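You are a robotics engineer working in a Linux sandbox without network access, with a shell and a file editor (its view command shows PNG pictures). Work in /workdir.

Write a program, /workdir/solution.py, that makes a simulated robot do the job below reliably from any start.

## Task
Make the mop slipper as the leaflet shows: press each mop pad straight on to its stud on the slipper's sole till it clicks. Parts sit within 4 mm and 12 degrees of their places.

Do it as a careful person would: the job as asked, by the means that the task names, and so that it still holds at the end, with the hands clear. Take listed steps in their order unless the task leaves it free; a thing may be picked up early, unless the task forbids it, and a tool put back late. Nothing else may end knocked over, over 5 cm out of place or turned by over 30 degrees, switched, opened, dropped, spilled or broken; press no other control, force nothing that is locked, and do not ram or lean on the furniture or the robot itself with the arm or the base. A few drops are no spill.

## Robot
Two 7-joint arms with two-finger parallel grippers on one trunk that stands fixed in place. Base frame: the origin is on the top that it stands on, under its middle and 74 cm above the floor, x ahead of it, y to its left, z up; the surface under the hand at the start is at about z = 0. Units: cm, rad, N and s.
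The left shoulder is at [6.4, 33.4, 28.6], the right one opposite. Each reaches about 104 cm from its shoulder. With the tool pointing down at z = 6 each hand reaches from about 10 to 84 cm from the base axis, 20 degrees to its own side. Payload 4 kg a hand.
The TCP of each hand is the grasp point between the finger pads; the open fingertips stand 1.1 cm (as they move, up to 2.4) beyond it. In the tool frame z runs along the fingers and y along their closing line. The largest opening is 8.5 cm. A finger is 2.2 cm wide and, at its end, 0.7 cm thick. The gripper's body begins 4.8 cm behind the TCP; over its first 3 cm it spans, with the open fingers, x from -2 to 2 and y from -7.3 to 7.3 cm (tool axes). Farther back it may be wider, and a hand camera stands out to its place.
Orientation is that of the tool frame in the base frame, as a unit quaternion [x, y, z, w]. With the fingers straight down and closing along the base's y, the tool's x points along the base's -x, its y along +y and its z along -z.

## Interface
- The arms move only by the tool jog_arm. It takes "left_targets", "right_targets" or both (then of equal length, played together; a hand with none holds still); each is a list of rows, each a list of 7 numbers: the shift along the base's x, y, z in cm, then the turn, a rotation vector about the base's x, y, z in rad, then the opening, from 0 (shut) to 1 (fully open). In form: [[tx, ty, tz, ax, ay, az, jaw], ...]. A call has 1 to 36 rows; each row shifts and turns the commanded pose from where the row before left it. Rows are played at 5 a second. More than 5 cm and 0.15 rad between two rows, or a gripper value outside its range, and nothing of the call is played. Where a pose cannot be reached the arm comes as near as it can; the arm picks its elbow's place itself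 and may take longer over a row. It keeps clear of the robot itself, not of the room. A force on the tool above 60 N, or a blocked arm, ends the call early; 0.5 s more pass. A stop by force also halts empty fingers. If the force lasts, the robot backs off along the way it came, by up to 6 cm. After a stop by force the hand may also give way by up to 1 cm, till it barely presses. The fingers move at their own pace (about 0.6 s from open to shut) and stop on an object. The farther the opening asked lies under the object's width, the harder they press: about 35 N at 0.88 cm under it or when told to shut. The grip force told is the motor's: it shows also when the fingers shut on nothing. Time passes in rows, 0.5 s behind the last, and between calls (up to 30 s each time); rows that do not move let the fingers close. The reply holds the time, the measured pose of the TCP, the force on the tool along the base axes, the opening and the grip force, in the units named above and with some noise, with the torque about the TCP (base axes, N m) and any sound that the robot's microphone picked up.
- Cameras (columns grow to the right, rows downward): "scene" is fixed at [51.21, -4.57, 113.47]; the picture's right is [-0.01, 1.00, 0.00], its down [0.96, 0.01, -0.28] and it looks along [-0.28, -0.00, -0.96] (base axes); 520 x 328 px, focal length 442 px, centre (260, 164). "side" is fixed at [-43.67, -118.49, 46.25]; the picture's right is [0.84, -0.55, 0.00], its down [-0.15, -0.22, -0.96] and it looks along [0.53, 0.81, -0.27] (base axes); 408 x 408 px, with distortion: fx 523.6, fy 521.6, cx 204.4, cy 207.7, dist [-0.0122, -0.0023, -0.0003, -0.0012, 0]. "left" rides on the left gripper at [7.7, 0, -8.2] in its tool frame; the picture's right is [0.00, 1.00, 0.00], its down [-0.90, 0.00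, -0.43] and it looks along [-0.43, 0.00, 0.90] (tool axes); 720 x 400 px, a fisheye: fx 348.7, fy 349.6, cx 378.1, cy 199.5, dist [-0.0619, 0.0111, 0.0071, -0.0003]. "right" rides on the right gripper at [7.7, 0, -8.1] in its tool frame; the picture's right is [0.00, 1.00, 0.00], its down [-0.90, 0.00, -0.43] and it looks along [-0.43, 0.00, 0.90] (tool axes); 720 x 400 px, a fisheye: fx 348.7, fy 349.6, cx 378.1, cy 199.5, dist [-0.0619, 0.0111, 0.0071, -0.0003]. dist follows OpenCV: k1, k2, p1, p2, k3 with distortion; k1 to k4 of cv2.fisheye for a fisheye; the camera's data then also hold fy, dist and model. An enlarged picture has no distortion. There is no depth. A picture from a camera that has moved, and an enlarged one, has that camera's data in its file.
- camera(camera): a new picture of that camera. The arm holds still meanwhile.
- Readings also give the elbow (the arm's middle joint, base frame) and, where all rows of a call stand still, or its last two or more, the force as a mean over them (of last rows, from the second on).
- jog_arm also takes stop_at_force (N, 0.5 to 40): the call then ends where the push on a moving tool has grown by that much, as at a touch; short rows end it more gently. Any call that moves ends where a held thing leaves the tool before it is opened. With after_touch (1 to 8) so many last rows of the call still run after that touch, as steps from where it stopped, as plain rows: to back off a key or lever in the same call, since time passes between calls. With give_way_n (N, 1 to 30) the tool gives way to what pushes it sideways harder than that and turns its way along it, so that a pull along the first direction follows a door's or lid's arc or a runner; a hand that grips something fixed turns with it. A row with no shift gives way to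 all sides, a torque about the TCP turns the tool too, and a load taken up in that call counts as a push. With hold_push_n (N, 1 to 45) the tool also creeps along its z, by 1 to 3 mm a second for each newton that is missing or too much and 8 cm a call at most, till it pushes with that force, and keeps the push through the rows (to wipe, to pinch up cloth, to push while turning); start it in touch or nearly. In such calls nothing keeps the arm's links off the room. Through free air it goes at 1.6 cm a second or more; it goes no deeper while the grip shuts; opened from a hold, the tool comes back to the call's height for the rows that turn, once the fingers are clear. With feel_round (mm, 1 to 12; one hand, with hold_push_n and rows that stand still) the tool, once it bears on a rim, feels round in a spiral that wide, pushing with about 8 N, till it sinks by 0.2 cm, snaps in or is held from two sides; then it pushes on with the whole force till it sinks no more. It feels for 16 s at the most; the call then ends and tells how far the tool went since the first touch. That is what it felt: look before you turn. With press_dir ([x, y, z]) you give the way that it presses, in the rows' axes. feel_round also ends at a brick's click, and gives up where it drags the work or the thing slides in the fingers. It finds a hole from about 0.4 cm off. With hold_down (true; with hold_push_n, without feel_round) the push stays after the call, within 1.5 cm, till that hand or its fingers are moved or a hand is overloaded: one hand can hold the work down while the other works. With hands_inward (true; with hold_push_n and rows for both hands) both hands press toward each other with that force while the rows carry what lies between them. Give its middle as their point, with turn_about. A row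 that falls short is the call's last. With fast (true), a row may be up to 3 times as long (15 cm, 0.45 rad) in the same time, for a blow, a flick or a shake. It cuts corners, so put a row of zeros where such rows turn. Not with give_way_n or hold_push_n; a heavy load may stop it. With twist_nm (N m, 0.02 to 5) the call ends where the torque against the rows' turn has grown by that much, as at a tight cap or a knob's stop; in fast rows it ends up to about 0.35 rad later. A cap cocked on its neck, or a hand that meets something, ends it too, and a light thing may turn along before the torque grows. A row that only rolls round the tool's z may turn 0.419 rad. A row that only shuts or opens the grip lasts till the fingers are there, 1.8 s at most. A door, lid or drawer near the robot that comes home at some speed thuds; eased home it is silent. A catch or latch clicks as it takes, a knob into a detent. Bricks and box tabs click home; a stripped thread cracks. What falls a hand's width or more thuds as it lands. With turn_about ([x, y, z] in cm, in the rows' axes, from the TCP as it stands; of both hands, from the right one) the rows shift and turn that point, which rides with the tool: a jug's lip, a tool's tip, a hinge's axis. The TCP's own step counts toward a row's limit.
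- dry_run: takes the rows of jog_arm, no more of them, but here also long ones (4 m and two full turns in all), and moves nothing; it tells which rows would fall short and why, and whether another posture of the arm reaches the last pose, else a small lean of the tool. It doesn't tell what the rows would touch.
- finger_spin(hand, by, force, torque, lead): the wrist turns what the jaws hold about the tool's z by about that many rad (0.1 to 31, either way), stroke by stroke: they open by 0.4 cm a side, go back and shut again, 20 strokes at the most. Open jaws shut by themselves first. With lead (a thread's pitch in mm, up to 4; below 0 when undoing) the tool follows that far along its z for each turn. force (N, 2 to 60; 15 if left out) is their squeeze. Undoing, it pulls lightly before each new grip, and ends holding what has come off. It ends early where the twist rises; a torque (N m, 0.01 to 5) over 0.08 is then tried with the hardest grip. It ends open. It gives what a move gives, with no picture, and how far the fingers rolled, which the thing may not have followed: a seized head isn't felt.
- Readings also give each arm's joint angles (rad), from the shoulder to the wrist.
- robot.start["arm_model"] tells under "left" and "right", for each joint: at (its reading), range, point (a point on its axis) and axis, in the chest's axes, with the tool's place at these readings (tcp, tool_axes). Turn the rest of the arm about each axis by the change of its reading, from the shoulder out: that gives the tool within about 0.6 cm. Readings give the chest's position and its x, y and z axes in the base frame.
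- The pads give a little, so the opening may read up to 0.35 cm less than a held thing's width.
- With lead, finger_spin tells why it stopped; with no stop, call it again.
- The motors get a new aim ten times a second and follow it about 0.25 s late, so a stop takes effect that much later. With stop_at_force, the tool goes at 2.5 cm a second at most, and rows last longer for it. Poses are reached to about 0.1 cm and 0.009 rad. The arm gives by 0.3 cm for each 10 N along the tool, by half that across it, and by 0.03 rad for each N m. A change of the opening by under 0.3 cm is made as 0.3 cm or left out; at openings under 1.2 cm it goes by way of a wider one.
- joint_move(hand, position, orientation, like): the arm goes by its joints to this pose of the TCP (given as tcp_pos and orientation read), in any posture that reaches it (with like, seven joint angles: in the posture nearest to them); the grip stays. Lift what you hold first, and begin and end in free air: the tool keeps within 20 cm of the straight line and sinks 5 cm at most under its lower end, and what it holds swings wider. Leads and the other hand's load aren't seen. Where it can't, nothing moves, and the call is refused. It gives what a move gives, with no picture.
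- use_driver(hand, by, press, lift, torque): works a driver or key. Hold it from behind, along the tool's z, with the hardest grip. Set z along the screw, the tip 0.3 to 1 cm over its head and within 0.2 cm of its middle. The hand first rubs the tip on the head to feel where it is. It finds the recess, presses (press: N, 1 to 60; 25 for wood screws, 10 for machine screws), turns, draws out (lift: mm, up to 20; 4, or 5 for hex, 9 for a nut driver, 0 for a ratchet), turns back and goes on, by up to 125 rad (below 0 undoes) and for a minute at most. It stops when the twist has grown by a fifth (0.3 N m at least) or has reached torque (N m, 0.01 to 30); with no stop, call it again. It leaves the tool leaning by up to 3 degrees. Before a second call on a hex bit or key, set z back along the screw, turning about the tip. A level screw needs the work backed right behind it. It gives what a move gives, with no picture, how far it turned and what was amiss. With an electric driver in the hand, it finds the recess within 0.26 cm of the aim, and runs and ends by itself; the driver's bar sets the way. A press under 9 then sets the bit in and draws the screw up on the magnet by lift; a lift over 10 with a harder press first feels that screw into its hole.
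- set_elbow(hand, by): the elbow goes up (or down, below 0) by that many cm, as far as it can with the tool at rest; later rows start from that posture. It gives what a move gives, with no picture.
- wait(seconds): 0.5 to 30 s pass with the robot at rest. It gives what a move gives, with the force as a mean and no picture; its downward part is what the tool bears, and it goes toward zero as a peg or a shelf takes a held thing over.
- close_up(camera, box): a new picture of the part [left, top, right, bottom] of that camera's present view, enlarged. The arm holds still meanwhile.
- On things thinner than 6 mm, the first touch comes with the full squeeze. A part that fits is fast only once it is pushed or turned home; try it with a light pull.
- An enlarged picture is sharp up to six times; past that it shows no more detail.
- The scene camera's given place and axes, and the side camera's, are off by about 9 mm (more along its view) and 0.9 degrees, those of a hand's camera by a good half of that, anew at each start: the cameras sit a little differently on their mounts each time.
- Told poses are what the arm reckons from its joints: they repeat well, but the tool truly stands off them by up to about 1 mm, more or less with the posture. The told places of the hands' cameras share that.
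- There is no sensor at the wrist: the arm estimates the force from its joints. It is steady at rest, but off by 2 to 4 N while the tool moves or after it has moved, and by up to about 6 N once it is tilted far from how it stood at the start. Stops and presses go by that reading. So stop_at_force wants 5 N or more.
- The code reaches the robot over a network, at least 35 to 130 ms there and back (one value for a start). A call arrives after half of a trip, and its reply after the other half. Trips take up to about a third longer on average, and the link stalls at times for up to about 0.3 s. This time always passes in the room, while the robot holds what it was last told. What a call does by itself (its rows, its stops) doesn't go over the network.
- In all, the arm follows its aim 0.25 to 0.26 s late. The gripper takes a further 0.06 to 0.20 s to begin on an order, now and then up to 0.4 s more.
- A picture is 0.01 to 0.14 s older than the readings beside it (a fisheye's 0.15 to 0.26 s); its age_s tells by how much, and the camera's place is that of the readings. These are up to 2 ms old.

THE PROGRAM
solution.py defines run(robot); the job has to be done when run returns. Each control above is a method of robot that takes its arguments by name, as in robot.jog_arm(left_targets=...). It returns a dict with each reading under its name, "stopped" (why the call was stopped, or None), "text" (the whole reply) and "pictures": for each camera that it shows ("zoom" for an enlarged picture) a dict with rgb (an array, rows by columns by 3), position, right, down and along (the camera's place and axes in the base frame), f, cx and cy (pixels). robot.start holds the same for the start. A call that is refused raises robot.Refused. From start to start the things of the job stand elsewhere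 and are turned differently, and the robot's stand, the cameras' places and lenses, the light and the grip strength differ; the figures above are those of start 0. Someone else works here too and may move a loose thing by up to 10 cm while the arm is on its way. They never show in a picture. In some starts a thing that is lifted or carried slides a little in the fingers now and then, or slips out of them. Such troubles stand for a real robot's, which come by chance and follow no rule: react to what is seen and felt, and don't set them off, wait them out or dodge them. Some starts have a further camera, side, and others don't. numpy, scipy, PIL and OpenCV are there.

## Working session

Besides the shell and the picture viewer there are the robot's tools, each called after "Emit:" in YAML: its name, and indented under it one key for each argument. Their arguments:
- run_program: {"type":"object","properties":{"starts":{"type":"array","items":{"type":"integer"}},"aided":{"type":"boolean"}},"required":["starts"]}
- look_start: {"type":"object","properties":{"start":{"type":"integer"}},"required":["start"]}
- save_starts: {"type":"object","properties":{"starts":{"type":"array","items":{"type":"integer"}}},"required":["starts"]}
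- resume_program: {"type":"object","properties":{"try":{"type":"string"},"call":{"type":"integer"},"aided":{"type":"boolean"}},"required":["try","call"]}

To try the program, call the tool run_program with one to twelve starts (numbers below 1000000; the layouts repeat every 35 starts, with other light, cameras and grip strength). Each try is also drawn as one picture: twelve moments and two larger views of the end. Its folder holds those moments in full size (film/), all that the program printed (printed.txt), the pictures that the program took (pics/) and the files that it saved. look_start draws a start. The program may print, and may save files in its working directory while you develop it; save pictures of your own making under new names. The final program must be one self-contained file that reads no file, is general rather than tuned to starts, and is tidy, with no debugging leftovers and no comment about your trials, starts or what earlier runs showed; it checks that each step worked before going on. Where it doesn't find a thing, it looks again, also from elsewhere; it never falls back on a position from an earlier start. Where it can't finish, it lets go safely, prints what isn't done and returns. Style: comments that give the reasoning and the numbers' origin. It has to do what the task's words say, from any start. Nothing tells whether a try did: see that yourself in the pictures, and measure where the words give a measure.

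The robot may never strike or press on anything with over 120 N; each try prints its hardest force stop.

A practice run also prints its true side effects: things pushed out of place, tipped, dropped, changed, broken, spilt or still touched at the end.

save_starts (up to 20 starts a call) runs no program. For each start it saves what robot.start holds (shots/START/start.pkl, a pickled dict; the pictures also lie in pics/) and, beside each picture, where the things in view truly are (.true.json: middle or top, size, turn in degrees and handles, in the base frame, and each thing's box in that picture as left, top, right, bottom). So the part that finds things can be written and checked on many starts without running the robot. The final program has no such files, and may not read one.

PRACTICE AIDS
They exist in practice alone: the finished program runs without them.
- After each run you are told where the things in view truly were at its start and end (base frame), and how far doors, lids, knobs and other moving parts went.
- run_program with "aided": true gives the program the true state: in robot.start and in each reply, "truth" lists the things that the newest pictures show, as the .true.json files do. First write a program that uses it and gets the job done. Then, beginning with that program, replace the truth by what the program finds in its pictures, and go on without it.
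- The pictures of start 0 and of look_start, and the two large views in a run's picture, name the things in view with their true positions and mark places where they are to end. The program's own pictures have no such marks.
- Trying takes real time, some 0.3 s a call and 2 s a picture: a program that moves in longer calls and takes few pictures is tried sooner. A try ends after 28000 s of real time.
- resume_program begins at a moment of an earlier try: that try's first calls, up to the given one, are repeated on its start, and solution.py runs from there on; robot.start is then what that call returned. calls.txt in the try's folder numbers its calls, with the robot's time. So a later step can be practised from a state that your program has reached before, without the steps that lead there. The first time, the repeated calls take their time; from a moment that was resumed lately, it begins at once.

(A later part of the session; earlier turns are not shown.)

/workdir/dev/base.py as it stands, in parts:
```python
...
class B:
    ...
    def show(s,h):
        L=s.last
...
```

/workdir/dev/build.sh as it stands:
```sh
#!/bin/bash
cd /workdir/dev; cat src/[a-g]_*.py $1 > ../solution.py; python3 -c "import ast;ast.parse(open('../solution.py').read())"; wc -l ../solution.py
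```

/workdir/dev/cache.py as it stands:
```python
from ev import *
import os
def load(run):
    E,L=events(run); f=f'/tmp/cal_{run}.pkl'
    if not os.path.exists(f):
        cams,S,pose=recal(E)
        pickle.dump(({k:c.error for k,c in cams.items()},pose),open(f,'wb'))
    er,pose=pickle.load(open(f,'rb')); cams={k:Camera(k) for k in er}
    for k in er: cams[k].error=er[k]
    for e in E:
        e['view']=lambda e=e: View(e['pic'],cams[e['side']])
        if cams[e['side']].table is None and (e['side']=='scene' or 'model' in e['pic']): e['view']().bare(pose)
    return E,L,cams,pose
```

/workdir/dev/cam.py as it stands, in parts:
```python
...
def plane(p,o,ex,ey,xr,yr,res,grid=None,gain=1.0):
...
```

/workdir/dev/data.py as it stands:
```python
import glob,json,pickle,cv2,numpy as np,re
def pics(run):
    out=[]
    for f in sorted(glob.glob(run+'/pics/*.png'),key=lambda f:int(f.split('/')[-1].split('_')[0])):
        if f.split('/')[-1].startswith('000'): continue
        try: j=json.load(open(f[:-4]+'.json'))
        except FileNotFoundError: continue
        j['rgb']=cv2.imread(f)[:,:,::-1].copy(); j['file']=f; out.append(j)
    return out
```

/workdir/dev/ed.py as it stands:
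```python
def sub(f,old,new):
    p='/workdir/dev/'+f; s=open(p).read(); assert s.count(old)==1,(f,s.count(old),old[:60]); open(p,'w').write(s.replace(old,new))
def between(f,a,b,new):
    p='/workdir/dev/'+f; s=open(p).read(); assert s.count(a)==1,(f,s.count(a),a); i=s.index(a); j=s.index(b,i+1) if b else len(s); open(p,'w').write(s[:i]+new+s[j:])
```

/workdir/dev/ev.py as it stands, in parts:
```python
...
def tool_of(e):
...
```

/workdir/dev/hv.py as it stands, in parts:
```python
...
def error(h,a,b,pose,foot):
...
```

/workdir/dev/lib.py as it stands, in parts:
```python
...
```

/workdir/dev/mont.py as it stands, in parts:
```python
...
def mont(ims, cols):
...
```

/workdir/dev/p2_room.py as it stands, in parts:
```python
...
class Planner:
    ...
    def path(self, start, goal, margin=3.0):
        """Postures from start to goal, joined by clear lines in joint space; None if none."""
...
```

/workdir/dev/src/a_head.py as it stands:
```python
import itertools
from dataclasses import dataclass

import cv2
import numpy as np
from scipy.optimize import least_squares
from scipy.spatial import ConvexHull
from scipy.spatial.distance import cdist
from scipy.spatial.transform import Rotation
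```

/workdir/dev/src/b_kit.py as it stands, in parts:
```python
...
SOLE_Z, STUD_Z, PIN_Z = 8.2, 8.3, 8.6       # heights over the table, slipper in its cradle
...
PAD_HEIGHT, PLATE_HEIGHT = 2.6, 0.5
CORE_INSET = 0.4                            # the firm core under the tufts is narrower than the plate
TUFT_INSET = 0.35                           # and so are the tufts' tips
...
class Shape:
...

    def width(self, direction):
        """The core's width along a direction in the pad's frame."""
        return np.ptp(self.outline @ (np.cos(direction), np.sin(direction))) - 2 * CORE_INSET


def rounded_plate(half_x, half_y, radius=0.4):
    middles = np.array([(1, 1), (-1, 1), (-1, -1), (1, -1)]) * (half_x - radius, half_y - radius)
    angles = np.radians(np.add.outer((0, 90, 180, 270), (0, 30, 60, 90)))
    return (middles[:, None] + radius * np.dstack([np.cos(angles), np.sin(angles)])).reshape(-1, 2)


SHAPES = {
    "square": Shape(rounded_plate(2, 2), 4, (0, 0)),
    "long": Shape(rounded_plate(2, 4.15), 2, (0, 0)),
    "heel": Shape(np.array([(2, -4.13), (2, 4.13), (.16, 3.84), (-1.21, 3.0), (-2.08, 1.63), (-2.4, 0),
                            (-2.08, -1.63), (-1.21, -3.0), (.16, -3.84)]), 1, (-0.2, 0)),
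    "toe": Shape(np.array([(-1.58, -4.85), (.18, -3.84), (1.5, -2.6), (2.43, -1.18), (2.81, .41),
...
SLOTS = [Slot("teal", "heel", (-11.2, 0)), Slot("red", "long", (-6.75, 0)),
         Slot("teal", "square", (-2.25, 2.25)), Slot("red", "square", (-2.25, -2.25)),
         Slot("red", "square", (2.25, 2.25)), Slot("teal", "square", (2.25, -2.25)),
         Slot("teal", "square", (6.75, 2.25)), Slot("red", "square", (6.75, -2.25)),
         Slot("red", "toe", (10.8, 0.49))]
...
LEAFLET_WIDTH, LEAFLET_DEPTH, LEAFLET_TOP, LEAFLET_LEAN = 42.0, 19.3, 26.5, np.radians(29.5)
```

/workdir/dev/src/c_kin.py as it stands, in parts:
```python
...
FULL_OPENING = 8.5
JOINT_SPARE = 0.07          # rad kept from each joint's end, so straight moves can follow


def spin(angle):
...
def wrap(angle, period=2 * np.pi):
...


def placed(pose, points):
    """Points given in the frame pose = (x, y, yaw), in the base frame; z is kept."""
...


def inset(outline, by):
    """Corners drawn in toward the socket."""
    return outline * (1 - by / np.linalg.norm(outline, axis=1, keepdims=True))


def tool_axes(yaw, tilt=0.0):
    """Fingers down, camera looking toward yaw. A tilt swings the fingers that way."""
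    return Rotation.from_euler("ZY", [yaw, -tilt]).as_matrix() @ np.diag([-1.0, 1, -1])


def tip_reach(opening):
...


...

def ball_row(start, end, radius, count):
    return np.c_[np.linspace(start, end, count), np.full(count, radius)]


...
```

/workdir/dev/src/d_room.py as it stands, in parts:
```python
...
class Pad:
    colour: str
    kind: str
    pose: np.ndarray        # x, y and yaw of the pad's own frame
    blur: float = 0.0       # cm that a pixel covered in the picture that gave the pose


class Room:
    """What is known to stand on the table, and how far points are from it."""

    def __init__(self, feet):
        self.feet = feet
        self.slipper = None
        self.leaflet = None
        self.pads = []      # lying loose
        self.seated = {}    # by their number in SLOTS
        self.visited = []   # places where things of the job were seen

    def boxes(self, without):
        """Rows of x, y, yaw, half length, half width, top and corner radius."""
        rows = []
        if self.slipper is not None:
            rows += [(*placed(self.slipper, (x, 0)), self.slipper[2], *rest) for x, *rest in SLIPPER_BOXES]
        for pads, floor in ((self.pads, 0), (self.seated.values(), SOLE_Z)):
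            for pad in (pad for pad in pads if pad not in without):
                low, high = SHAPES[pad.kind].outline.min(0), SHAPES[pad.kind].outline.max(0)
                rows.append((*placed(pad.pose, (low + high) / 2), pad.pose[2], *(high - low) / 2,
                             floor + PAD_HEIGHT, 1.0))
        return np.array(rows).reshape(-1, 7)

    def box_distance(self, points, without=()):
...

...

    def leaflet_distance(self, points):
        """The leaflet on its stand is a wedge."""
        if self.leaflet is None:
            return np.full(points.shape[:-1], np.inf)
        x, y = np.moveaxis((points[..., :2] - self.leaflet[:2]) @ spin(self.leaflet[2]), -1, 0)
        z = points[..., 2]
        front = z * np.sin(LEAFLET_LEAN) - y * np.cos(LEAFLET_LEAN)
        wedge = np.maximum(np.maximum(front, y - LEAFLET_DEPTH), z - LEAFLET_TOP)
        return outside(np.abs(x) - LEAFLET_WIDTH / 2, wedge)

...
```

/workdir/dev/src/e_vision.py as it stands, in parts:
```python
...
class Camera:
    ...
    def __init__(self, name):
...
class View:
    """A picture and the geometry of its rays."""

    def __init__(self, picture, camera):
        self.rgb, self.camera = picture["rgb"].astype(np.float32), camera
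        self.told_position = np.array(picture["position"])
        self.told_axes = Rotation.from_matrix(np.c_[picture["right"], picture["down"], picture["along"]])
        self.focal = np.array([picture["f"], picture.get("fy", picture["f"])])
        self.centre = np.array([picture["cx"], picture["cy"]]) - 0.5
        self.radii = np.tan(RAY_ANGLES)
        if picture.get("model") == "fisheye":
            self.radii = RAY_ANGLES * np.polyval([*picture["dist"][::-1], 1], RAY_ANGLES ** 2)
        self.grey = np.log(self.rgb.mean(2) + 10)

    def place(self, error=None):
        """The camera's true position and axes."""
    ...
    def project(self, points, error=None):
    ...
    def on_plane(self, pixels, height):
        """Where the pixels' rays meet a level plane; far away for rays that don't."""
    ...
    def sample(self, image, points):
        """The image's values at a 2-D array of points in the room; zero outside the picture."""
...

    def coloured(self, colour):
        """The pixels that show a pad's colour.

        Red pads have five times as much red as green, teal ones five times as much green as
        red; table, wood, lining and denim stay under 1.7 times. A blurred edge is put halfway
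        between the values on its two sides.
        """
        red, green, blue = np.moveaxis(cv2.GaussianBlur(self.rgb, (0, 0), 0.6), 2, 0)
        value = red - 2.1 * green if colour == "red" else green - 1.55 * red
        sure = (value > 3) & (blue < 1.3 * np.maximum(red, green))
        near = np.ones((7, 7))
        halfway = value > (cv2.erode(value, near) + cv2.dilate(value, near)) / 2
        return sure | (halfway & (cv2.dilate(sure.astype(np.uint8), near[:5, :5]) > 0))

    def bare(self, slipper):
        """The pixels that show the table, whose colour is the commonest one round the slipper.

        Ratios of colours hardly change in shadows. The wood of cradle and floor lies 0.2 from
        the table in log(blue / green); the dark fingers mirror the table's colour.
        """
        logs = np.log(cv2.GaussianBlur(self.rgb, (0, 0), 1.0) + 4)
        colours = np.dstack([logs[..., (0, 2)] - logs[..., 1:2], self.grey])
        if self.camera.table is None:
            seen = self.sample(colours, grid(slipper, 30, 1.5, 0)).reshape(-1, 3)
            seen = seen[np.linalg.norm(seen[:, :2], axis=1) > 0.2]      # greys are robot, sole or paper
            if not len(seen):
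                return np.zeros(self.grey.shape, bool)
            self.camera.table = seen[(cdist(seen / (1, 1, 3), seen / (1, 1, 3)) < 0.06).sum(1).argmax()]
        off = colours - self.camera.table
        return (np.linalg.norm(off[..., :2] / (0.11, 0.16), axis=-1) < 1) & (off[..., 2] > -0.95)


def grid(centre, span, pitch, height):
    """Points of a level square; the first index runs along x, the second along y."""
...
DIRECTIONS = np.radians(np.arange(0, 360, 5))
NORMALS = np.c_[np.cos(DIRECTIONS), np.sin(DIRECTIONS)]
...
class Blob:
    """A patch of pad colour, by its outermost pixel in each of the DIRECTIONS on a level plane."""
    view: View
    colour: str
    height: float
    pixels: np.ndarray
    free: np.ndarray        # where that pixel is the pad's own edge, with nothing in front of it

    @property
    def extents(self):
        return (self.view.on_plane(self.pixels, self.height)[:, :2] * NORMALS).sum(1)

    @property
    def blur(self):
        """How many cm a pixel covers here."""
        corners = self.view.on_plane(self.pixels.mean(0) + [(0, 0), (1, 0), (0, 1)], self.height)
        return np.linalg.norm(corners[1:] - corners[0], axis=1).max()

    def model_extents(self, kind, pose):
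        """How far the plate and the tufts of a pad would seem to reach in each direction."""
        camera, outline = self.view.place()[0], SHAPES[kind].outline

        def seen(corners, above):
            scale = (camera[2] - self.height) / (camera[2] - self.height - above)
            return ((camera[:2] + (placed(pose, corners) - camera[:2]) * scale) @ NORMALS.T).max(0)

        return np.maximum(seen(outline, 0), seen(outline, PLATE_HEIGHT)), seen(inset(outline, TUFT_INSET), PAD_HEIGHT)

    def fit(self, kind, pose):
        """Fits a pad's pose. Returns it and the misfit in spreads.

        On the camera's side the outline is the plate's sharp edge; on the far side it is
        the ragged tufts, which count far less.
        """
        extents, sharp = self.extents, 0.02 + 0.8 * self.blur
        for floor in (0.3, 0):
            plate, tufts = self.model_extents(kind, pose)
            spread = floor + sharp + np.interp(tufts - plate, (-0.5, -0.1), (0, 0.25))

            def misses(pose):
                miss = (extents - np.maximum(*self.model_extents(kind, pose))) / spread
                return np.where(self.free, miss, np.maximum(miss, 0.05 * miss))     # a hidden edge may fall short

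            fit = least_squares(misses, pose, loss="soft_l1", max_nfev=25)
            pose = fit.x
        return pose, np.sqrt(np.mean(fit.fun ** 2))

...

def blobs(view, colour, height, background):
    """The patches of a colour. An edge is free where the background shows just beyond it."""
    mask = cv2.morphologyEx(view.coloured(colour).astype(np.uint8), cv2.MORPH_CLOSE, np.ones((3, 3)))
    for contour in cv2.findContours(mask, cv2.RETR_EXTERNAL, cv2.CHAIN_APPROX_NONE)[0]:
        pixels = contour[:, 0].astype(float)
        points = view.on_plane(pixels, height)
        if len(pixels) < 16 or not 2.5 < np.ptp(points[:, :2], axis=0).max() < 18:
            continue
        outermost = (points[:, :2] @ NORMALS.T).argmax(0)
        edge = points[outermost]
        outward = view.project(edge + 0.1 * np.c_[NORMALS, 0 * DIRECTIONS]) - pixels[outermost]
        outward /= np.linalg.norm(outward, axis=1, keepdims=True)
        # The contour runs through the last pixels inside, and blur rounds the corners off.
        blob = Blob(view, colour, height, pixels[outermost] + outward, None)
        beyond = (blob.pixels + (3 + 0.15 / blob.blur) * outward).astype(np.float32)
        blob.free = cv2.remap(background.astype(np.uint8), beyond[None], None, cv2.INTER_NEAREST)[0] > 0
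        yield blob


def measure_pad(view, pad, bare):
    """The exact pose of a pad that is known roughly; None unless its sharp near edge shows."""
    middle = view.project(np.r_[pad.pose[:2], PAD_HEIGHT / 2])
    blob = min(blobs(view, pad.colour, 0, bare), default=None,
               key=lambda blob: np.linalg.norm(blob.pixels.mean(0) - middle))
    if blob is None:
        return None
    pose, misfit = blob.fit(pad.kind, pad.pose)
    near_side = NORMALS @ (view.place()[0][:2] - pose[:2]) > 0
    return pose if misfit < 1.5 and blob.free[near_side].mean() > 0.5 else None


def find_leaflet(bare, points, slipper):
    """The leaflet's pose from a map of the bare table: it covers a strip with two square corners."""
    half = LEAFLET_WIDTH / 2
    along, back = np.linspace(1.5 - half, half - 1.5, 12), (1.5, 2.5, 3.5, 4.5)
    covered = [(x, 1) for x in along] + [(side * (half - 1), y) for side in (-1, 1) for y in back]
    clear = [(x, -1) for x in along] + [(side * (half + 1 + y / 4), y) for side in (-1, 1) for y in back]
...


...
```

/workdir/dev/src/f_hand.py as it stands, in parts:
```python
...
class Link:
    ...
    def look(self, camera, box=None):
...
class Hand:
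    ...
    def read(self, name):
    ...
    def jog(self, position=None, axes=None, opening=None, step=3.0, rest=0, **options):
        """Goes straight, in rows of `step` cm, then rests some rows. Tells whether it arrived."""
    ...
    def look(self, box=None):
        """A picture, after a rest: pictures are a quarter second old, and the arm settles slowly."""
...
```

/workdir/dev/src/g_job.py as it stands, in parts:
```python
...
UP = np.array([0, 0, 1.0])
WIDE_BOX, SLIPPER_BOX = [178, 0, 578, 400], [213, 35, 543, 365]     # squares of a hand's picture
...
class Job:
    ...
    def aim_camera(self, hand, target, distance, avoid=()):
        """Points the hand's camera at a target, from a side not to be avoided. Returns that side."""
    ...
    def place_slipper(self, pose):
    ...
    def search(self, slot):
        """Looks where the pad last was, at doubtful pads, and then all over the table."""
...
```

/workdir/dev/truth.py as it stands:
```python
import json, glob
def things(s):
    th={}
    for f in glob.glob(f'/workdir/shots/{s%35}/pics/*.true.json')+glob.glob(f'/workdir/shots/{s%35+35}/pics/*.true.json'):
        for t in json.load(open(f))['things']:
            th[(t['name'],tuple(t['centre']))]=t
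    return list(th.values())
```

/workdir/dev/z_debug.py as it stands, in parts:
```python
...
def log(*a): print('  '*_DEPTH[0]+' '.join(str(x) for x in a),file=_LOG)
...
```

```bash
cd /workdir/dev; cat > /tmp/mk.py <<'EOF'
import sys; sys.path.insert(0,'/workdir/dev')
from cache import *
E,L,cams,pose=load('018_start13')
am=pickle.load(open('/workdir/shots/13/start.pkl','rb'))['arm_model']
leaf=[l for l in L if 'map_table' in l][-1].split('None')[1]
open('/workdir/dev/z_exp.py','w').write(open('/workdir/dev/z_debug.py').read()+f'''
def _run(robot):
    robot.start['arm_model']={am!r}
    job=Job(robot); job.place_slipper(np.array([41.45,1.9,np.radians(4.68)])); job.room.leaflet=np.array({leaf})
    job.hands[0].camera.error=np.array({cams['left'].error.tolist()}); job.hands[1].camera.error=np.array({cams['right'].error.tolist()})
    job.room.visited+=[np.array(p) for p in [(79,-7),(68,17),(21,-16)]]
    hand=job.hands[1]; hand.jog(opening=8.5,rest=2); sides=[]
    for k in range(4):
        side=job.aim_camera(hand,np.array([44,-3,6.]),30,sides)
        if side is None: break
        sides.append(side); hand.look(WIDE_BOX)
''')
EOF
python3 /tmp/mk.py && ./build.sh z_exp.py
```

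```text
1394 ../solution.py
```

Emit:
resume_program:
  try: "018_start13"
  call: 277
  aided: true

```text
start 13: the program ran to its end; ended at 486 s after 14 calls; force stops 0; side effects: none; picture: runs/019_start13/film.png
truly, at the start (base frame, cm): teal heel mop pad middle [21.0, -16.4, 1.3], turned 40.0 degrees; red long mop pad middle [5.9, 10.6, 1.3], turned 14.0 degrees; teal square mop pad middle [68.4, 16.8, 1.3], turned -20.0 degrees; red square mop pad middle [-9.5, 4.0, 1.3], turned 137.0 degrees; red square mop pad middle [79.8, -6.8, 1.3], turned -121.0 degrees; teal square mop pad middle [38.0, 14.7, 1.3], turned -169.0 degrees; teal square mop pad middle [52.2, -11.4, 1.3], turned 148.0 degrees; red square mop pad middle [72.2, 4.3, 1.3], turned -148.0 degrees; red toe mop pad middle [39.6, -10.1, 1.3], turned 105.0 degrees; studded slipper middle [41.3, 2.0, 4.9], turned 4.0 degrees; leaflet middle [52.9, 31.9, 13.3], turned 4.0 degrees
truly, at the end (base frame, cm): teal heel mop pad middle [30.1, 0.9, 9.5], turned 4.0 degrees; red long mop pad middle [34.7, 1.3, 9.5], turned 3.0 degrees; teal square mop pad middle [44.6, 0.2, 9.8], turned -76.0 degrees; red square mop pad middle [-9.5, 4.0, 1.3], turned 137.0 degrees; red square mop pad middle [43.5, 4.3, 9.5], turned -86.0 degrees; teal square mop pad middle [39.0, 3.9, 9.5], turned -176.0 degrees; teal square mop pad middle [44.2, -6.7, 1.8], turned -133.0 degrees; red square mop pad middle [39.4, -0.6, 9.5], turned -85.0 degrees; red toe mop pad middle [39.6, -10.1, 1.3], turned 104.0 degrees; studded slipper middle [41.4, 2.0, 4.9], turned 5.0 degrees; leaflet middle [52.9, 31.9, 13.3], turned 4.0 degrees
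```

```bash
cd /workdir/dev; python3 -c "
from lib import *
P=pics('/workdir/runs/019_start13'); print([(p['file'][-16:],p['rgb'].shape,round(p['f'])) for p in P])
cv2.imwrite('/tmp/a.png',mont([cv2.resize(p['rgb'][150:650,150:650,::-1],(500,500)) for p in P if 'zoom' in p['file']][-4:],2))"
```

```text
[('ics/324_zoom.png', (720, 720, 3), 455), ('ics/327_zoom.png', (720, 720, 3), 455), ('ics/331_zoom.png', (720, 720, 3), 455), ('ics/334_zoom.png', (720, 720, 3), 455)]
```

View /tmp/a.png

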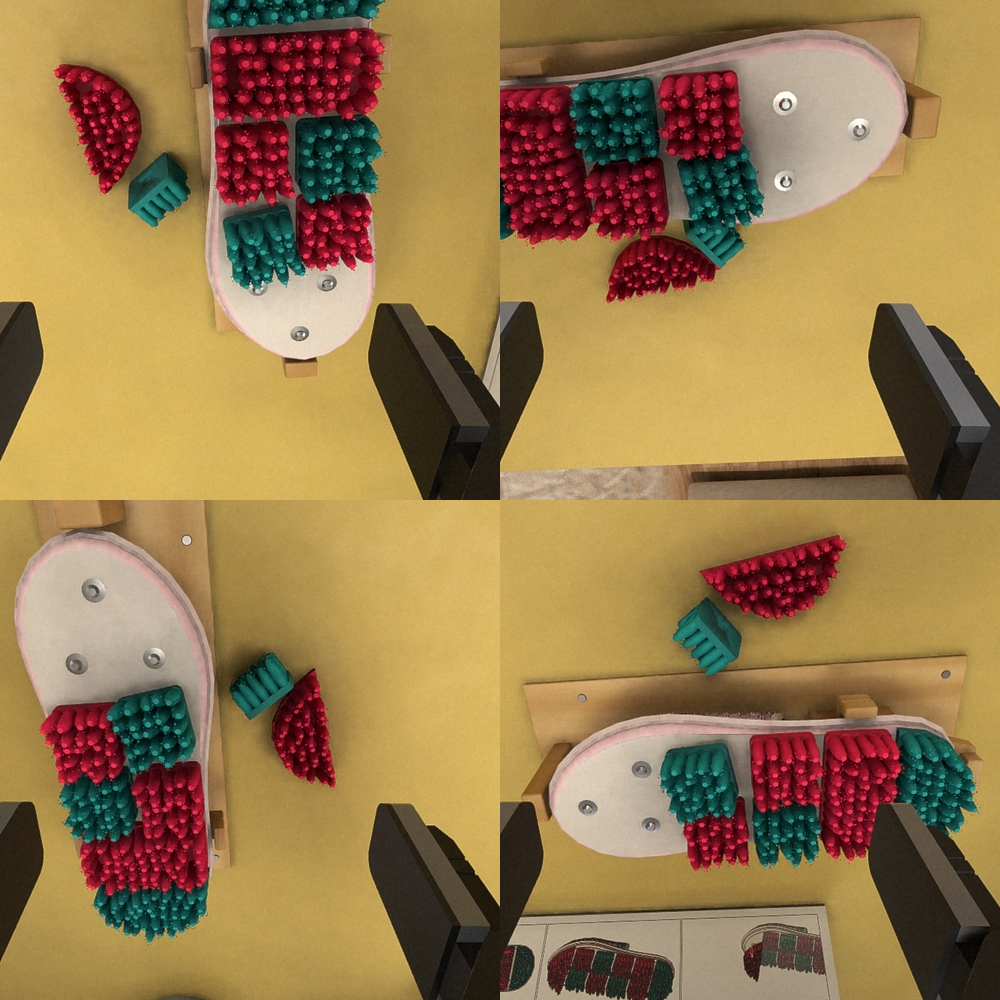

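```bash
cd /workdir/dev; cp -r src src_018; cat > /tmp/e3.py <<'EOF'
import sys; sys.path.insert(0,'/workdir/dev')
from ed import *
B='src/b_kit.py'; C='src/c_kin.py'; D='src/d_room.py'; V='src/e_vision.py'; H='src/f_hand.py'
between(B,'    def width(self, direction):','def rounded_plate','''    def inset(self, by, height):
        """The outline drawn in toward the socket, at a height over the foot."""
        corners = self.outline * (1 - by / np.linalg.norm(self.outline, axis=1, keepdims=True))
        return np.c_[corners, np.full(len(corners), height)]

    @cached_property
    def plate(self):
        return np.vstack([self.inset(0, 0), self.inset(0, PLATE_HEIGHT)])

    @cached_property
    def tufts(self):
        return self.inset(TUFT_INSET, PAD_HEIGHT)

    @cached_property
    def corners(self):
        return np.vstack([self.inset(0, 0), self.tufts])

    def width(self, direction):
        """The core's width along a unit vector in the pad's frame."""
        across = np.ptp(self.outline @ direction[:2]) - 2 * CORE_INSET * np.linalg.norm(direction[:2])
        return across + PAD_HEIGHT * abs(direction[2])


''')
sub('src/a_head.py','from dataclasses import dataclass\n','from dataclasses import dataclass\nfrom functools import cached_property\n')
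between(C,'def inset(outline, by):','def tool_axes(','')
sub(C,'JOINT_SPARE = 0.07          # rad kept from each joint\'s end, so straight moves can follow\n','JOINT_SPARE = 0.07          # rad kept from each joint\'s end, so straight moves can follow\nUP = np.array([0, 0, 1.0])\n')
sub(C,'def ball_row(','''def finger_corners(opening):
    """Each finger's corners in tool axes: the thin tip, the shoulder behind it, and last the root."""
    y, z = opening / 2, tip_reach(opening)
    edge = [(1.1, y, z), (1.1, y + .7, z), (1.1, y + 1.3, z - .9), (1.1, y, -4), (2, y + 4, -4)]
    finger = np.array([(side * a, b, c) for a, b, c in edge for side in (-1, 1)])
    return np.array([finger, finger * (1, -1, 1)])


def ball_row(''')
sub(D,'''gave the pose
''','''gave the pose
    foot: float = 0.0       # the socket's height
    tumble: Rotation = None     # its turn, in place of the yaw, if it doesn't stand level

    @property
    def shape(self):
        return SHAPES[self.kind]

    @property
    def axes(self):
        return (Rotation.from_euler("z", self.pose[2]) if self.tumble is None else self.tumble).as_matrix()

    def locate(self, points):
        """Points given in the pad's frame, in the base frame."""
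        return np.r_[self.pose[:2], self.foot] + points @ self.axes.T
''')
between(D,'        for pads, floor in ((self.pads, 0)','        return np.array(rows)','''        for pad in (pad for pad in self.all_pads if pad not in without):
            low, high = pad.shape.outline.min(0), pad.shape.outline.max(0)
            rows.append((*placed(pad.pose, (low + high) / 2), pad.pose[2], *(high - low) / 2, pad.foot + PAD_HEIGHT, 1))
''')
sub(D,'''    def boxes(self, without):''','''    @property
    def all_pads(self):
        return self.pads + list(self.seated.values())

    def boxes(self, without):''')
# vision
sub(V,'''        self.grey = np.log(self.rgb.mean(2) + 10)
''','''        self.grey = np.log(self.rgb.mean(2) + 10)
        self.fingers = self.covered(fingers)        # they are glossy, and mirror the colours near them
''')
sub(V,'def __init__(self, picture, camera):','def __init__(self, picture, camera, fingers=()):')
sub(V,'''    def coloured(self, colour):''','''    def covered(self, bodies):
        """The pixels that convex bodies cover, each given by its corners."""
        mask = np.zeros(self.grey.shape, np.uint8)
        for corners in bodies:
            cv2.fillConvexPoly(mask, cv2.convexHull(np.round(self.project(corners)).astype(np.int32)), 1)
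        return mask > 0

    def coloured(self, colour):''')
sub(V,'''        return sure | (halfway & (cv2.dilate(sure.astype(np.uint8), near[:5, :5]) > 0))
''','''        return (sure | (halfway & (cv2.dilate(sure.astype(np.uint8), near[:5, :5]) > 0))) & ~self.fingers
''')
sub(V,'def bare(self, slipper):','def bare(self, slipper, shadows=False):')
sub(V,'''        Ratios of colours hardly change in shadows. The wood of cradle and floor lies 0.2 from
        the table in log(blue / green); the dark fingers mirror the table's colour.
''','''        The wood of cradle and floor lies 0.2 from the table in log(blue / green). Deep shadows,
        which count only if asked for, are up to 1.2 darker in log(grey) and 0.2 warmer in both ratios.
''')
sub(V,'''        return (np.linalg.norm(off[..., :2] / (0.11, 0.16), axis=-1) < 1) & (off[..., 2] > -0.95)
''','''        shade = shadows * np.maximum(-off[..., 2], 0)
        tint = (off[..., :2] - shade[..., None] * (0.07, -0.09)) / (0.11, 0.16)
        return (np.linalg.norm(tint, axis=-1) < 1 + shade / 2) & (off[..., 2] > -0.95 - 0.5 * shadows) & ~self.fingers
''')
between(V,'        camera, outline = self.view.place()[0], SHAPES[kind].outline','    def fit(self','''        camera = self.view.place()[0]
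        for corners in (SHAPES[kind].plate, SHAPES[kind].tufts):
            rays = placed(pose, corners) - camera
            yield ((camera[:2] - rays[:, :2] * camera[2] / rays[:, 2:]) @ NORMALS.T).max(0)

''')
sub(V,'''in each of the DIRECTIONS on a level plane."""
    view: View
    colour: str
    height: float
''','''in each of the DIRECTIONS on the table."""
    view: View
    colour: str
''')
sub(V,'self.view.on_plane(self.pixels, self.height)','self.view.on_plane(self.pixels, 0)')
sub(V,'(0, 1)], self.height)','(0, 1)], 0)')
sub(V,'def blobs(view, colour, height, background):','def blobs(view, colour, background):')
sub(V,'points = view.on_plane(pixels, height)','points = view.on_plane(pixels, 0)')
sub(V,'Blob(view, colour, height, pixels','Blob(view, colour, pixels')
between(V,'def measure_pad(','def find_leaflet(','''def measure_pad(view, pad):
    """The exact pose of a pad that stands between the fingers; None if it doesn't look as it should."""
    middle = view.project(pad.locate(UP))
    blob = min(blobs(view, pad.colour, ~view.fingers), default=None,
               key=lambda blob: np.linalg.norm(blob.pixels.mean(0) - middle))
    if blob is None:
        return None
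    pose, misfit = blob.fit(pad.kind, pad.pose)
    return pose if misfit < 1.5 and abs(wrap(pose[2] - pad.pose[2])) < 0.1 else None


''')
EOF
python3 /tmp/e3.py; cat > /tmp/v3.py <<'EOF'
import sys; sys.path.insert(0,'/workdir/dev')
from cache import *
ims=[]; R=[]
for run in ['018_start14','018_start9','018_start13','017_start3','018_start8','018_start11','018_start12','018_start15','018_start17']:
    E,L,cams,pose=load(run)
    for e in E:
        a=[a for a in e['after'] if 'measure_pad' in a]
        if a:
            ax=tool_of(e); v=View(e['pic'],cams[e['side']],e['tcp'][0]+finger_corners(e['tcp'][1])@ax.T)
            m=re.search(r'(red|teal) (\w+) \(([-\d.]+) ([-\d.]+) ([-\d.]+)',e['head'])
            pad=Pad(m[1],m[2],np.array([float(m[3]),float(m[4]),np.radians(float(m[5]))]))
            middle = v.project(np.r_[pad.pose[:2], PAD_HEIGHT / 2])
            b=min(blobs(v,pad.colour,~v.fingers),key=lambda b:np.linalg.norm(b.pixels.mean(0)-middle))
            p,mis=b.fit(pad.kind,pad.pose); old=eval(a[0].split('measure_pad')[1])
            g=(placed(p,pad.shape.grip)-e['tcp'][0][:2])@ax[:2,:2]
            R.append((pad.kind,mis,*( (p[:2]-old[:2])@ax[:2,:2] if old else (np.nan,np.nan)),g[1]))
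            if (old is None or mis>1.1) and len(ims)<6 and e['n'] not in range(216,420) or (run=='017_start3' and old is None):
                im=e['pic']['rgb'][:,:,::-1].copy(); im[v.fingers,0]+=60
                for px,f in zip(b.pixels,b.free): cv2.circle(im,tuple(int(x) for x in px),3,(0,255,0) if f else (255,0,255),-1)
                ims.append(cv2.resize(im,(400,400))); print(run,e['n'],mis)
for k in SHAPES:
    r=np.array([x[1:] for x in R if x[0]==k]); print(k,len(r),np.nanmean(r,0).round(3),np.nanstd(r,0).round(3),np.nanmax(np.abs(r),0).round(2))
cv2.imwrite('/tmp/a.png',mont(ims[:6],3))
EOF
python3 /tmp/v3.py
```

```text
018_start14 215 0.3868753642170663
018_start9 62 0.36208488092035934
018_start9 180 0.6239969045711842
018_start13 139 0.2083332865769656
017_start3 319 1.2779209895536612
square 80 [ 0.349  0.    -0.    -0.014] [0.105 0.003 0.003 0.05 ] [0.67 0.01 0.01 0.16]
long 12 [ 0.483  0.001 -0.001 -0.008] [0.043 0.004 0.016 0.041] [0.54 0.01 0.04 0.1 ]
heel 10 [ 0.441 -0.005  0.006 -0.017] [0.131 0.01  0.022 0.079] [0.62 0.03 0.07 0.2 ]
toe 7 [ 0.775 -0.017 -0.046  0.024] [0.293 0.027 0.07  0.065] [1.28 0.08 0.19 0.12]
```

View /tmp/a.png

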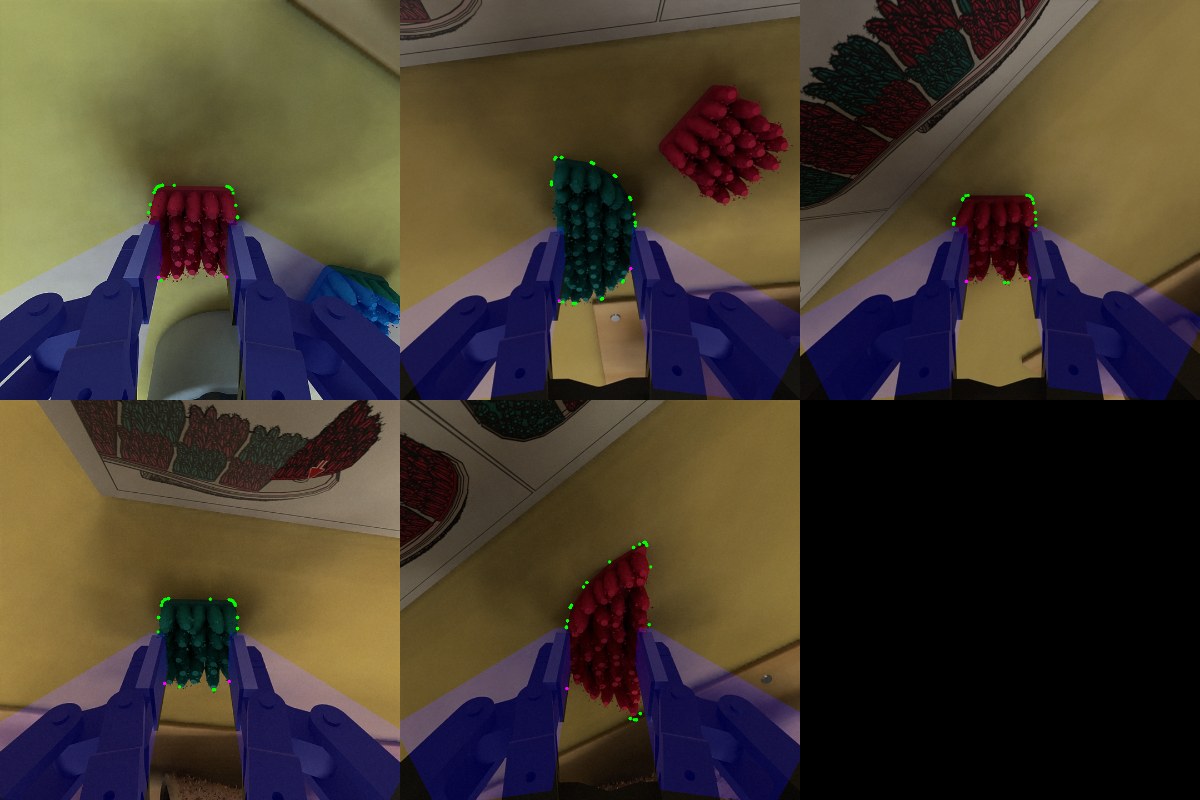

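```bash
cd /workdir/dev; cat > /tmp/e4.py <<'EOF'
import sys; sys.path.insert(0,'/workdir/dev')
from ed import *
B='src/b_kit.py'; C='src/c_kin.py'; D='src/d_room.py'; V='src/e_vision.py'; H='src/f_hand.py'
between(V,'    def covered(self, bodies):','    def coloured(','''    def scale(self, point):
        """How many pixels make a cm at a point."""
        return self.focal[0] / np.linalg.norm(point - self.told_position)

    def covered(self, bodies, margin):
        """The pixels within a margin of convex bodies, each given by its corners."""
        mask = np.zeros(self.grey.shape, np.uint8)
        for corners in bodies:
            hull = cv2.convexHull(np.round(self.project(corners)).astype(np.int32))
            cv2.fillConvexPoly(mask, hull, 1)
            cv2.polylines(mask, [hull], True, 1, 1 + int(2 * margin * self.scale(corners[0])))
        return mask > 0

''')
sub(V,'self.fingers = self.covered(fingers)        # they','self.fingers = self.covered(fingers, 0.1)   # they')
sub(D,'''    def leaflet_distance(self, points):''','''    def printed_sheets(self):
        """The corners of the leaflet's face, if it was found: the pads printed there are no pads."""
        face = [(side * LEAFLET_WIDTH / 2, z * np.tan(LEAFLET_LEAN), z) for side in (-1, 1) for z in (0, LEAFLET_TOP)]
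        return [] if self.leaflet is None else [placed(self.leaflet, face)]

    def leaflet_distance(self, points):''')
open('/workdir/dev/src/e_wstray.py','w').write('''

# ------------------------------------------------------- a pad that has fallen
def read_at(image, pixels):
    return cv2.remap(image.astype(np.float32), pixels.astype(np.float32), None, cv2.INTER_LINEAR)


class Silhouette:
    """What one view tells about a pad that lies anyhow near a point."""

    def __init__(self, view, own, unexplained, background, point, reach):
        self.view, self.scale = view, view.scale(point)
        self.spill = cv2.distanceTransform(background.astype(np.uint8), cv2.DIST_L2, 3) / self.scale
        pixels = np.argwhere(unexplained)[:, ::-1]
        pixels = pixels[np.linalg.norm(pixels - view.project(point), axis=1) < reach * self.scale]
        self.extents = (pixels @ NORMALS[::3].T).max(0, initial=-np.inf)
        detail = np.abs(cv2.GaussianBlur(view.grey, (0, 0), 0.06 * self.scale)
                        - cv2.GaussianBlur(view.grey, (0, 0), 0.15 * self.scale))
        self.detail = cv2.GaussianBlur(detail, (0, 0), 0.2 * self.scale)
        self.tufted = own * np.interp(self.detail, (0.02, 0.06), (-1, 1))

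    def misfit(self, corners, underside, top, up):
        """For many poses: how far the pad would stand out into the background, how much of its
        colour it would leave uncovered, and whether the face that it shows is the wrong one."""
        pixels = self.view.project(corners)
        uncovered = np.maximum(self.extents - (pixels @ NORMALS[::3].T).max(1), 0) / self.scale
        sight = self.view.told_position - top.mean(1)
        facing = np.clip(2 * (sight * up).sum(1) / np.linalg.norm(sight, axis=1), -1, 1)
        face = np.where(facing[:, None, None] > 0, top, underside)
        tufted = read_at(self.tufted, self.view.project(face)).mean(1)
        return softened(read_at(self.spill, pixels)) + softened(uncovered) - 0.1 * facing * tufted


def softened(misses):
    """The mean miss in cm, with those within the tufts' raggedness counting for little."""
    return (np.hypot(misses, 0.2) - 0.2).mean(1)


def locate_stray(views, colour, kind, room, near, rng):
    """Finds a pad that isn't on the room's map, in any posture, from views of several sides; else None.

    Its rough place is where most views show its colour with no known pad to account for it.
    From there a swarm of poses is bred, in ever smaller steps, to fit the silhouettes.
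    """
    shape, known = SHAPES[kind], [pad.locate(pad.shape.corners) for pad in room.all_pads if pad.colour == colour]
    own = [view.coloured(colour) for view in views]
    bare = [view.bare(room.slipper, shadows=True) for view in views]
    unexplained = [cv2.morphologyEx((mask & ~view.covered(known + room.printed_sheets(), 0.6)).astype(np.uint8),
                                    cv2.MORPH_OPEN, np.ones((3, 3))) for view, mask in zip(views, own)]
    cells = np.vstack([grid(near, 20, 0.6, z) for z in np.arange(1.3, SOLE_Z + 2 * PAD_HEIGHT, 0.6)])
    votes = sum(view.sample(cv2.blur(new + 0.25 * mask - table, (31, 31)), cells)
                for view, new, mask, table in zip(views, unexplained, own, bare))
    votes[room.box_distance(cells) < -1.5] = 0
    if votes.max() < 0.25 * len(views) + 0.8:
        return None
    point = cells[np.unravel_index(votes.argmax(), votes.shape)]
    # On the slipper only other pads can hide it; on the table anything can.
    on_slipper = point[2] > SOLE_Z - 1
    backgrounds = [~(view.coloured("red") | view.coloured("teal") | view.fingers) for view in views] if on_slipper else bare
    reach = np.ptp(shape.outline[:, 1]) + 1
    silhouettes = [Silhouette(*masks, point, reach) for masks in zip(views, own, unexplained, backgrounds)]
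    middle = np.array([*shape.grip, PAD_HEIGHT / 2])
    round_socket = np.c_[1.1 * NORMALS[::9] + shape.grip, np.zeros(8)]
    model = np.vstack([round_socket, round_socket + PAD_HEIGHT * UP, shape.corners]) - middle

    def misfit(middles, turns):
        axes = turns.as_matrix()
        underside, top, corners = np.split(middles[:, None] + model @ axes.transpose(0, 2, 1), (8, 16), axis=1)
        gaps = room.box_distance(corners) + CORE_INSET if on_slipper else corners[..., 2]
        afloat = np.maximum(gaps.min(1) - 0.6, 0)       # the cradle's base plate is that thick
        return (sum(silhouette.misfit(corners, underside, top, axes[:, :, 2]) for silhouette in silhouettes)
                + 4 * softened(np.minimum(gaps, 0)) + 0.1 * afloat)

    middles, turns = point + rng.normal(0, reach / 6, (4000, 3)), Rotation.from_quat(rng.normal(size=(4000, 4)))
    for step, kept in zip(np.geomspace(0.6, 0.03, 14), np.geomspace(300, 10, 14).astype(int)):
        parents = np.resize(np.argsort(misfit(middles, turns))[:kept], 200 + 5 * kept)
        changes = rng.normal(0, step, (len(parents), 6)) * (np.arange(len(parents)) >= kept)[:, None]
        middles, turns = middles[parents] + changes[:, :3], Rotation.from_rotvec(changes[:, 3:] / 2.5) * turns[parents]
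    socket, axes = middles[0] - turns[0].apply(middle), turns[0].as_matrix()
    locate_stray.info = (votes.max(), point, misfit(middles[:2], turns[:2])[0], silhouettes)
    return Pad(colour, kind, np.r_[socket[:2], np.arctan2(axes[1, 0], axes[0, 0])], 0.2, socket[2], turns[0])
''')
EOF
python3 /tmp/e4.py; cat > sv.py <<'EOF'
from cache import *
def draw(views,pad,size=250,span=8):
    ims=[]
    for v in views:
        im=v.rgb[:,:,::-1].astype(np.uint8).copy(); s=pad.shape
        c=pad.locate(np.array([*s.grip,1.3])); k=size/(2*span*v.scale(c)); o=v.project(c)
        im=cv2.warpAffine(im,np.array([[k,0,size/2-k*o[0]],[0,k,size/2-k*o[1]]]),(size,size))
        for pts,col in ((s.inset(0,0),(255,0,0)),(s.tufts,(0,255,255))):
            cv2.polylines(im,[((v.project(pad.locate(pts))-o)*k+size/2).astype(np.int32)],True,col,1,cv2.LINE_AA)
        ims.append(im)
    return ims
def desc(pad):
    o=pad.shape.outline; A=pad.axes
    return pad.locate(np.r_[(o.min(0)+o.max(0))/2,1.3]).round(2),round(np.degrees(pad.pose[2])),round(np.degrees(np.arccos(np.clip(A[2,2],-1,1))))
EOF
cat > /tmp/v4.py <<'EOF'
import sys; sys.path.insert(0,'/workdir/dev')
from sv import *
E,L,cams,pose=load('018_start13')
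P=pics('/workdir/runs/019_start13'); views=[View(p,cams['right']) for p in P]
room=Room([]); room.slipper=np.array([41.45,1.9,np.radians(4.68)]); room.leaflet=np.array(eval([l for l in L if 'map_table' in l][-1].split('None')[1]))
for k in range(5): room.seated[k]=Pad(SLOTS[k].colour,SLOTS[k].kind,np.r_[placed(room.slipper,SLOTS[k].stud),room.slipper[2]],foot=SOLE_Z)
rng=np.random.default_rng(0); ims=[]
for c,k,other in (('teal','square',Pad('teal','square',np.array([44.2,-6.7,0.8]),foot=0.5)),('teal','square',Pad('teal','square',np.array([44.6,0.2,0.2]),foot=8.5)),('red','toe',None)):
    room.pads=[other] if other else []
    t=time.time(); pad=locate_stray(views,c,k,room,np.array([44,0]),rng); print(desc(pad),locate_stray.info[:3],time.time()-t)
    ring_=np.c_[1.1*NORMALS[::9]+pad.shape.grip,np.zeros(8)]
    for s in locate_stray.info[3]:
        d=s.view.told_position-pad.locate(UP); f=d@pad.axes[:,2]/np.linalg.norm(d)
        print('  facing %.2f'%f,s.view.sample(s.detail,pad.locate(ring_+(f>0)*2.6*UP)[None]).round(3))
    ims+=draw(views,pad)
cv2.imwrite('/tmp/a.png',mont(ims,4))
EOF
python3 /tmp/v4.py
```

```text
(array([44.64,  0.19,  9.82]), -75, 6) (np.float32(4.969767), array([45.2,  0.6,  8.5]), np.float64(-0.3230833507844225)) 0.9003238677978516
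  facing 0.81 [[0.176 0.147 0.164 0.184 0.12  0.124 0.107 0.144]]
  facing 0.93 [[0.131 0.173 0.12  0.191 0.127 0.18  0.116 0.209]]
  facing 0.91 [[0.143 0.162 0.148 0.169 0.168 0.173 0.133 0.184]]
  facing 0.80 [[0.14  0.132 0.118 0.121 0.115 0.117 0.103 0.149]]
(array([44.13, -6.89,  2.19]), -57, 24) (np.float32(4.4724245), array([44.6, -7.8,  2.5]), np.float64(-0.20018358225276972)) 0.6591980457305908
  facing 0.77 [[0.125 0.1   0.08  0.085 0.1   0.099 0.055 0.069]]
  facing 0.95 [[0.129 0.113 0.127 0.07  0.092 0.115 0.096 0.114]]
  facing 0.98 [[0.083 0.114 0.124 0.123 0.062 0.096 0.055 0.098]]
  facing 0.80 [[0.091 0.062 0.051 0.097 0.073 0.072 0.057 0.075]]
(array([ 39.55, -10.09,   1.4 ]), 105, 2) (np.float32(5.0), array([ 38. , -10.8,   1.3]), np.float64(-0.358973670823414)) 0.49026918411254883
  facing 0.95 [[0.099 0.104 0.129 0.161 0.11  0.112 0.165 0.062]]
  facing 0.84 [[0.124 0.098 0.113 0.171 0.127 0.14  0.137 0.082]]
  facing 0.85 [[0.117 0.114 0.145 0.095 0.095 0.116 0.125 0.044]]
  facing 0.97 [[0.117 0.07  0.115 0.171 0.108 0.171 0.108 0.065]]
```

View /tmp/a.png

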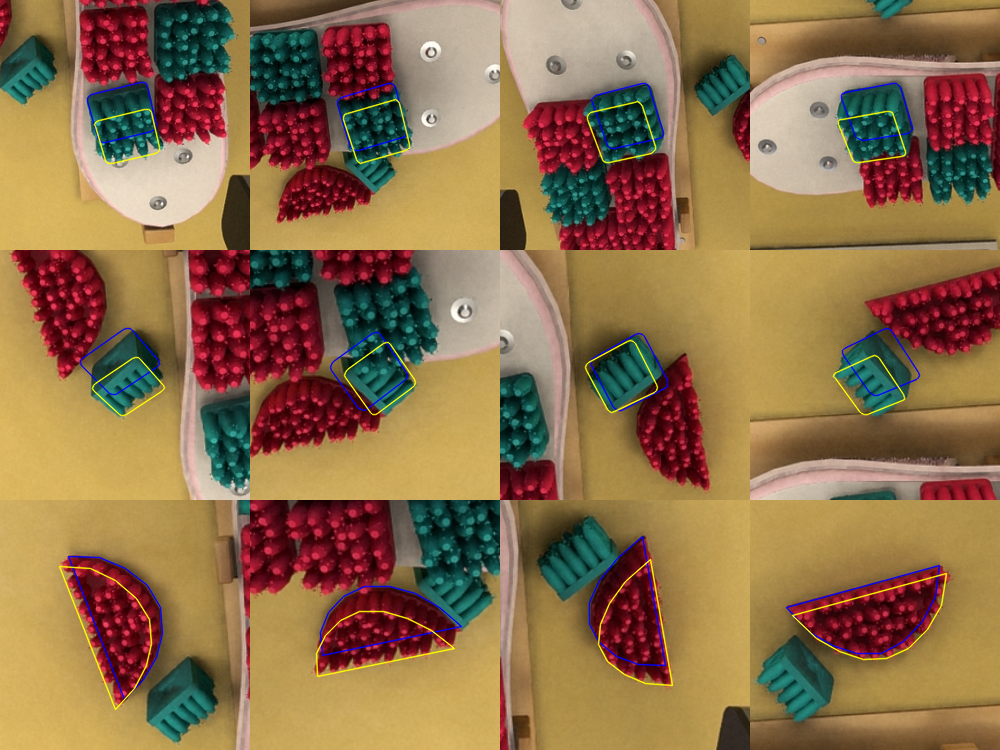

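```bash
cd /workdir/dev; cat > /tmp/e5.py <<'EOF'
import sys; sys.path.insert(0,'/workdir/dev')
from ed import *
W='src/e_wstray.py'
between(W,'        detail = np.abs(','def softened','''        grey = cv2.GaussianBlur(view.grey, (0, 0), 0.07 * self.scale)
        self.detail = np.hypot(*np.gradient(grey)) * self.scale
        self.tufted = own * np.interp(self.detail, (0.2, 0.7), (-1, 1))

    def misfit(self, corners, underside, up):
        """For many poses: how far the pad would stand out into the background, how much of its
        colour it would leave uncovered, and how smooth its underside looks where that would show."""
        pixels = self.view.project(corners)
        uncovered = np.maximum(self.extents - (pixels @ NORMALS[::3].T).max(1), 0) / self.scale
        sight = underside.mean(1) - self.view.told_position
        shown = np.maximum((sight * up).sum(1) / np.linalg.norm(sight, axis=1), 0)
        tufted = read_at(self.tufted, self.view.project(underside)).mean(1)
        return softened(read_at(self.spill, pixels)) + softened(uncovered) + 0.15 * shown * tufted


''')
sub(W,'''    round_socket = np.c_[1.1 * NORMALS[::9] + shape.grip, np.zeros(8)]
    model = np.vstack([round_socket, round_socket + PAD_HEIGHT * UP, shape.corners]) - middle
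''','''    model = np.vstack([shape.inset(0.8, 0), shape.corners]) - middle
''')
sub(W,'underside, top, corners = np.split(middles[:, None] + model @ axes.transpose(0, 2, 1), (8, 16), axis=1)','underside, corners = np.split(middles[:, None] + model @ axes.transpose(0, 2, 1), [len(shape.outline)], axis=1)')
sub(W,'silhouette.misfit(corners, underside, top, axes','silhouette.misfit(corners, underside, axes')
EOF
python3 /tmp/e5.py; sed -i 's/^    ring_=.*/    ring_=pad.shape.inset(.8,0)/; s/round(3))$/round(1))/' /tmp/v4.py; python3 /tmp/v4.py
```

```text
(array([44.65,  0.2 ,  9.84]), -75, 8) (np.float32(4.969767), array([45.2,  0.6,  8.5]), np.float64(0.06696127847277006)) 1.011803388595581
  facing 0.81 [[3.5 1.8 3.4 2.3 0.2 2.5 2.9 0.8 0.8 3.6 2.9 2.9 1.4 4.7 1.4 1.2]]
  facing 0.96 [[4.6 5.5 1.7 1.9 2.6 2.5 1.7 4.7 2.5 3.4 3.2 2.  2.3 1.7 1.1 3.4]]
  facing 0.89 [[1.7 2.1 2.2 2.7 2.3 2.1 2.2 3.3 2.1 1.8 2.3 1.7 1.2 2.2 2.5 2.3]]
  facing 0.75 [[0.8 1.9 2.8 1.4 1.  1.2 1.1 2.2 1.5 1.7 1.7 3.4 1.4 0.8 2.7 1.3]]
(array([44.3 , -6.84,  1.9 ]), -50, 99) (np.float32(4.4724245), array([44.6, -7.8,  2.5]), np.float64(-0.01391799808325137)) 0.6924364566802979
  facing -0.35 [[0.2 0.5 0.5 0.2 0.4 0.3 0.3 0.2 0.1 0.2 0.5 0.4 0.3 0.3 0.5 0.5]]
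  facing 0.16 [[2.9 3.1 3.1 2.8 1.3 1.  1.5 1.8 5.1 5.8 1.5 1.3 3.6 2.8 2.6 3.9]]
  facing 0.22 [[1.  1.1 1.1 0.6 1.2 1.5 1.7 1.8 1.1 1.3 1.5 2.2 1.4 0.8 3.6 4.2]]
  facing -0.32 [[0.2 0.2 0.2 0.5 0.5 0.5 0.3 0.2 0.1 0.2 0.3 0.3 0.6 0.5 0.2 0.2]]
(array([ 39.56, -10.09,   1.33]), 105, 2) (np.float32(5.0), array([ 38. , -10.8,   1.3]), np.float64(0.0295997765025919)) 0.5296838283538818
  facing 0.95 [[1.5 2.1 4.1 3.2 1.  1.9 1.6 0.8 0.1]]
  facing 0.85 [[1.3 2.5 1.  2.9 2.7 1.4 1.4 1.3 0.6]]
  facing 0.87 [[1.2 2.7 1.7 2.1 2.1 2.2 2.1 2.  2.1]]
  facing 0.97 [[0.7 2.1 2.3 2.2 1.6 1.9 1.5 1.7 1.9]]
```

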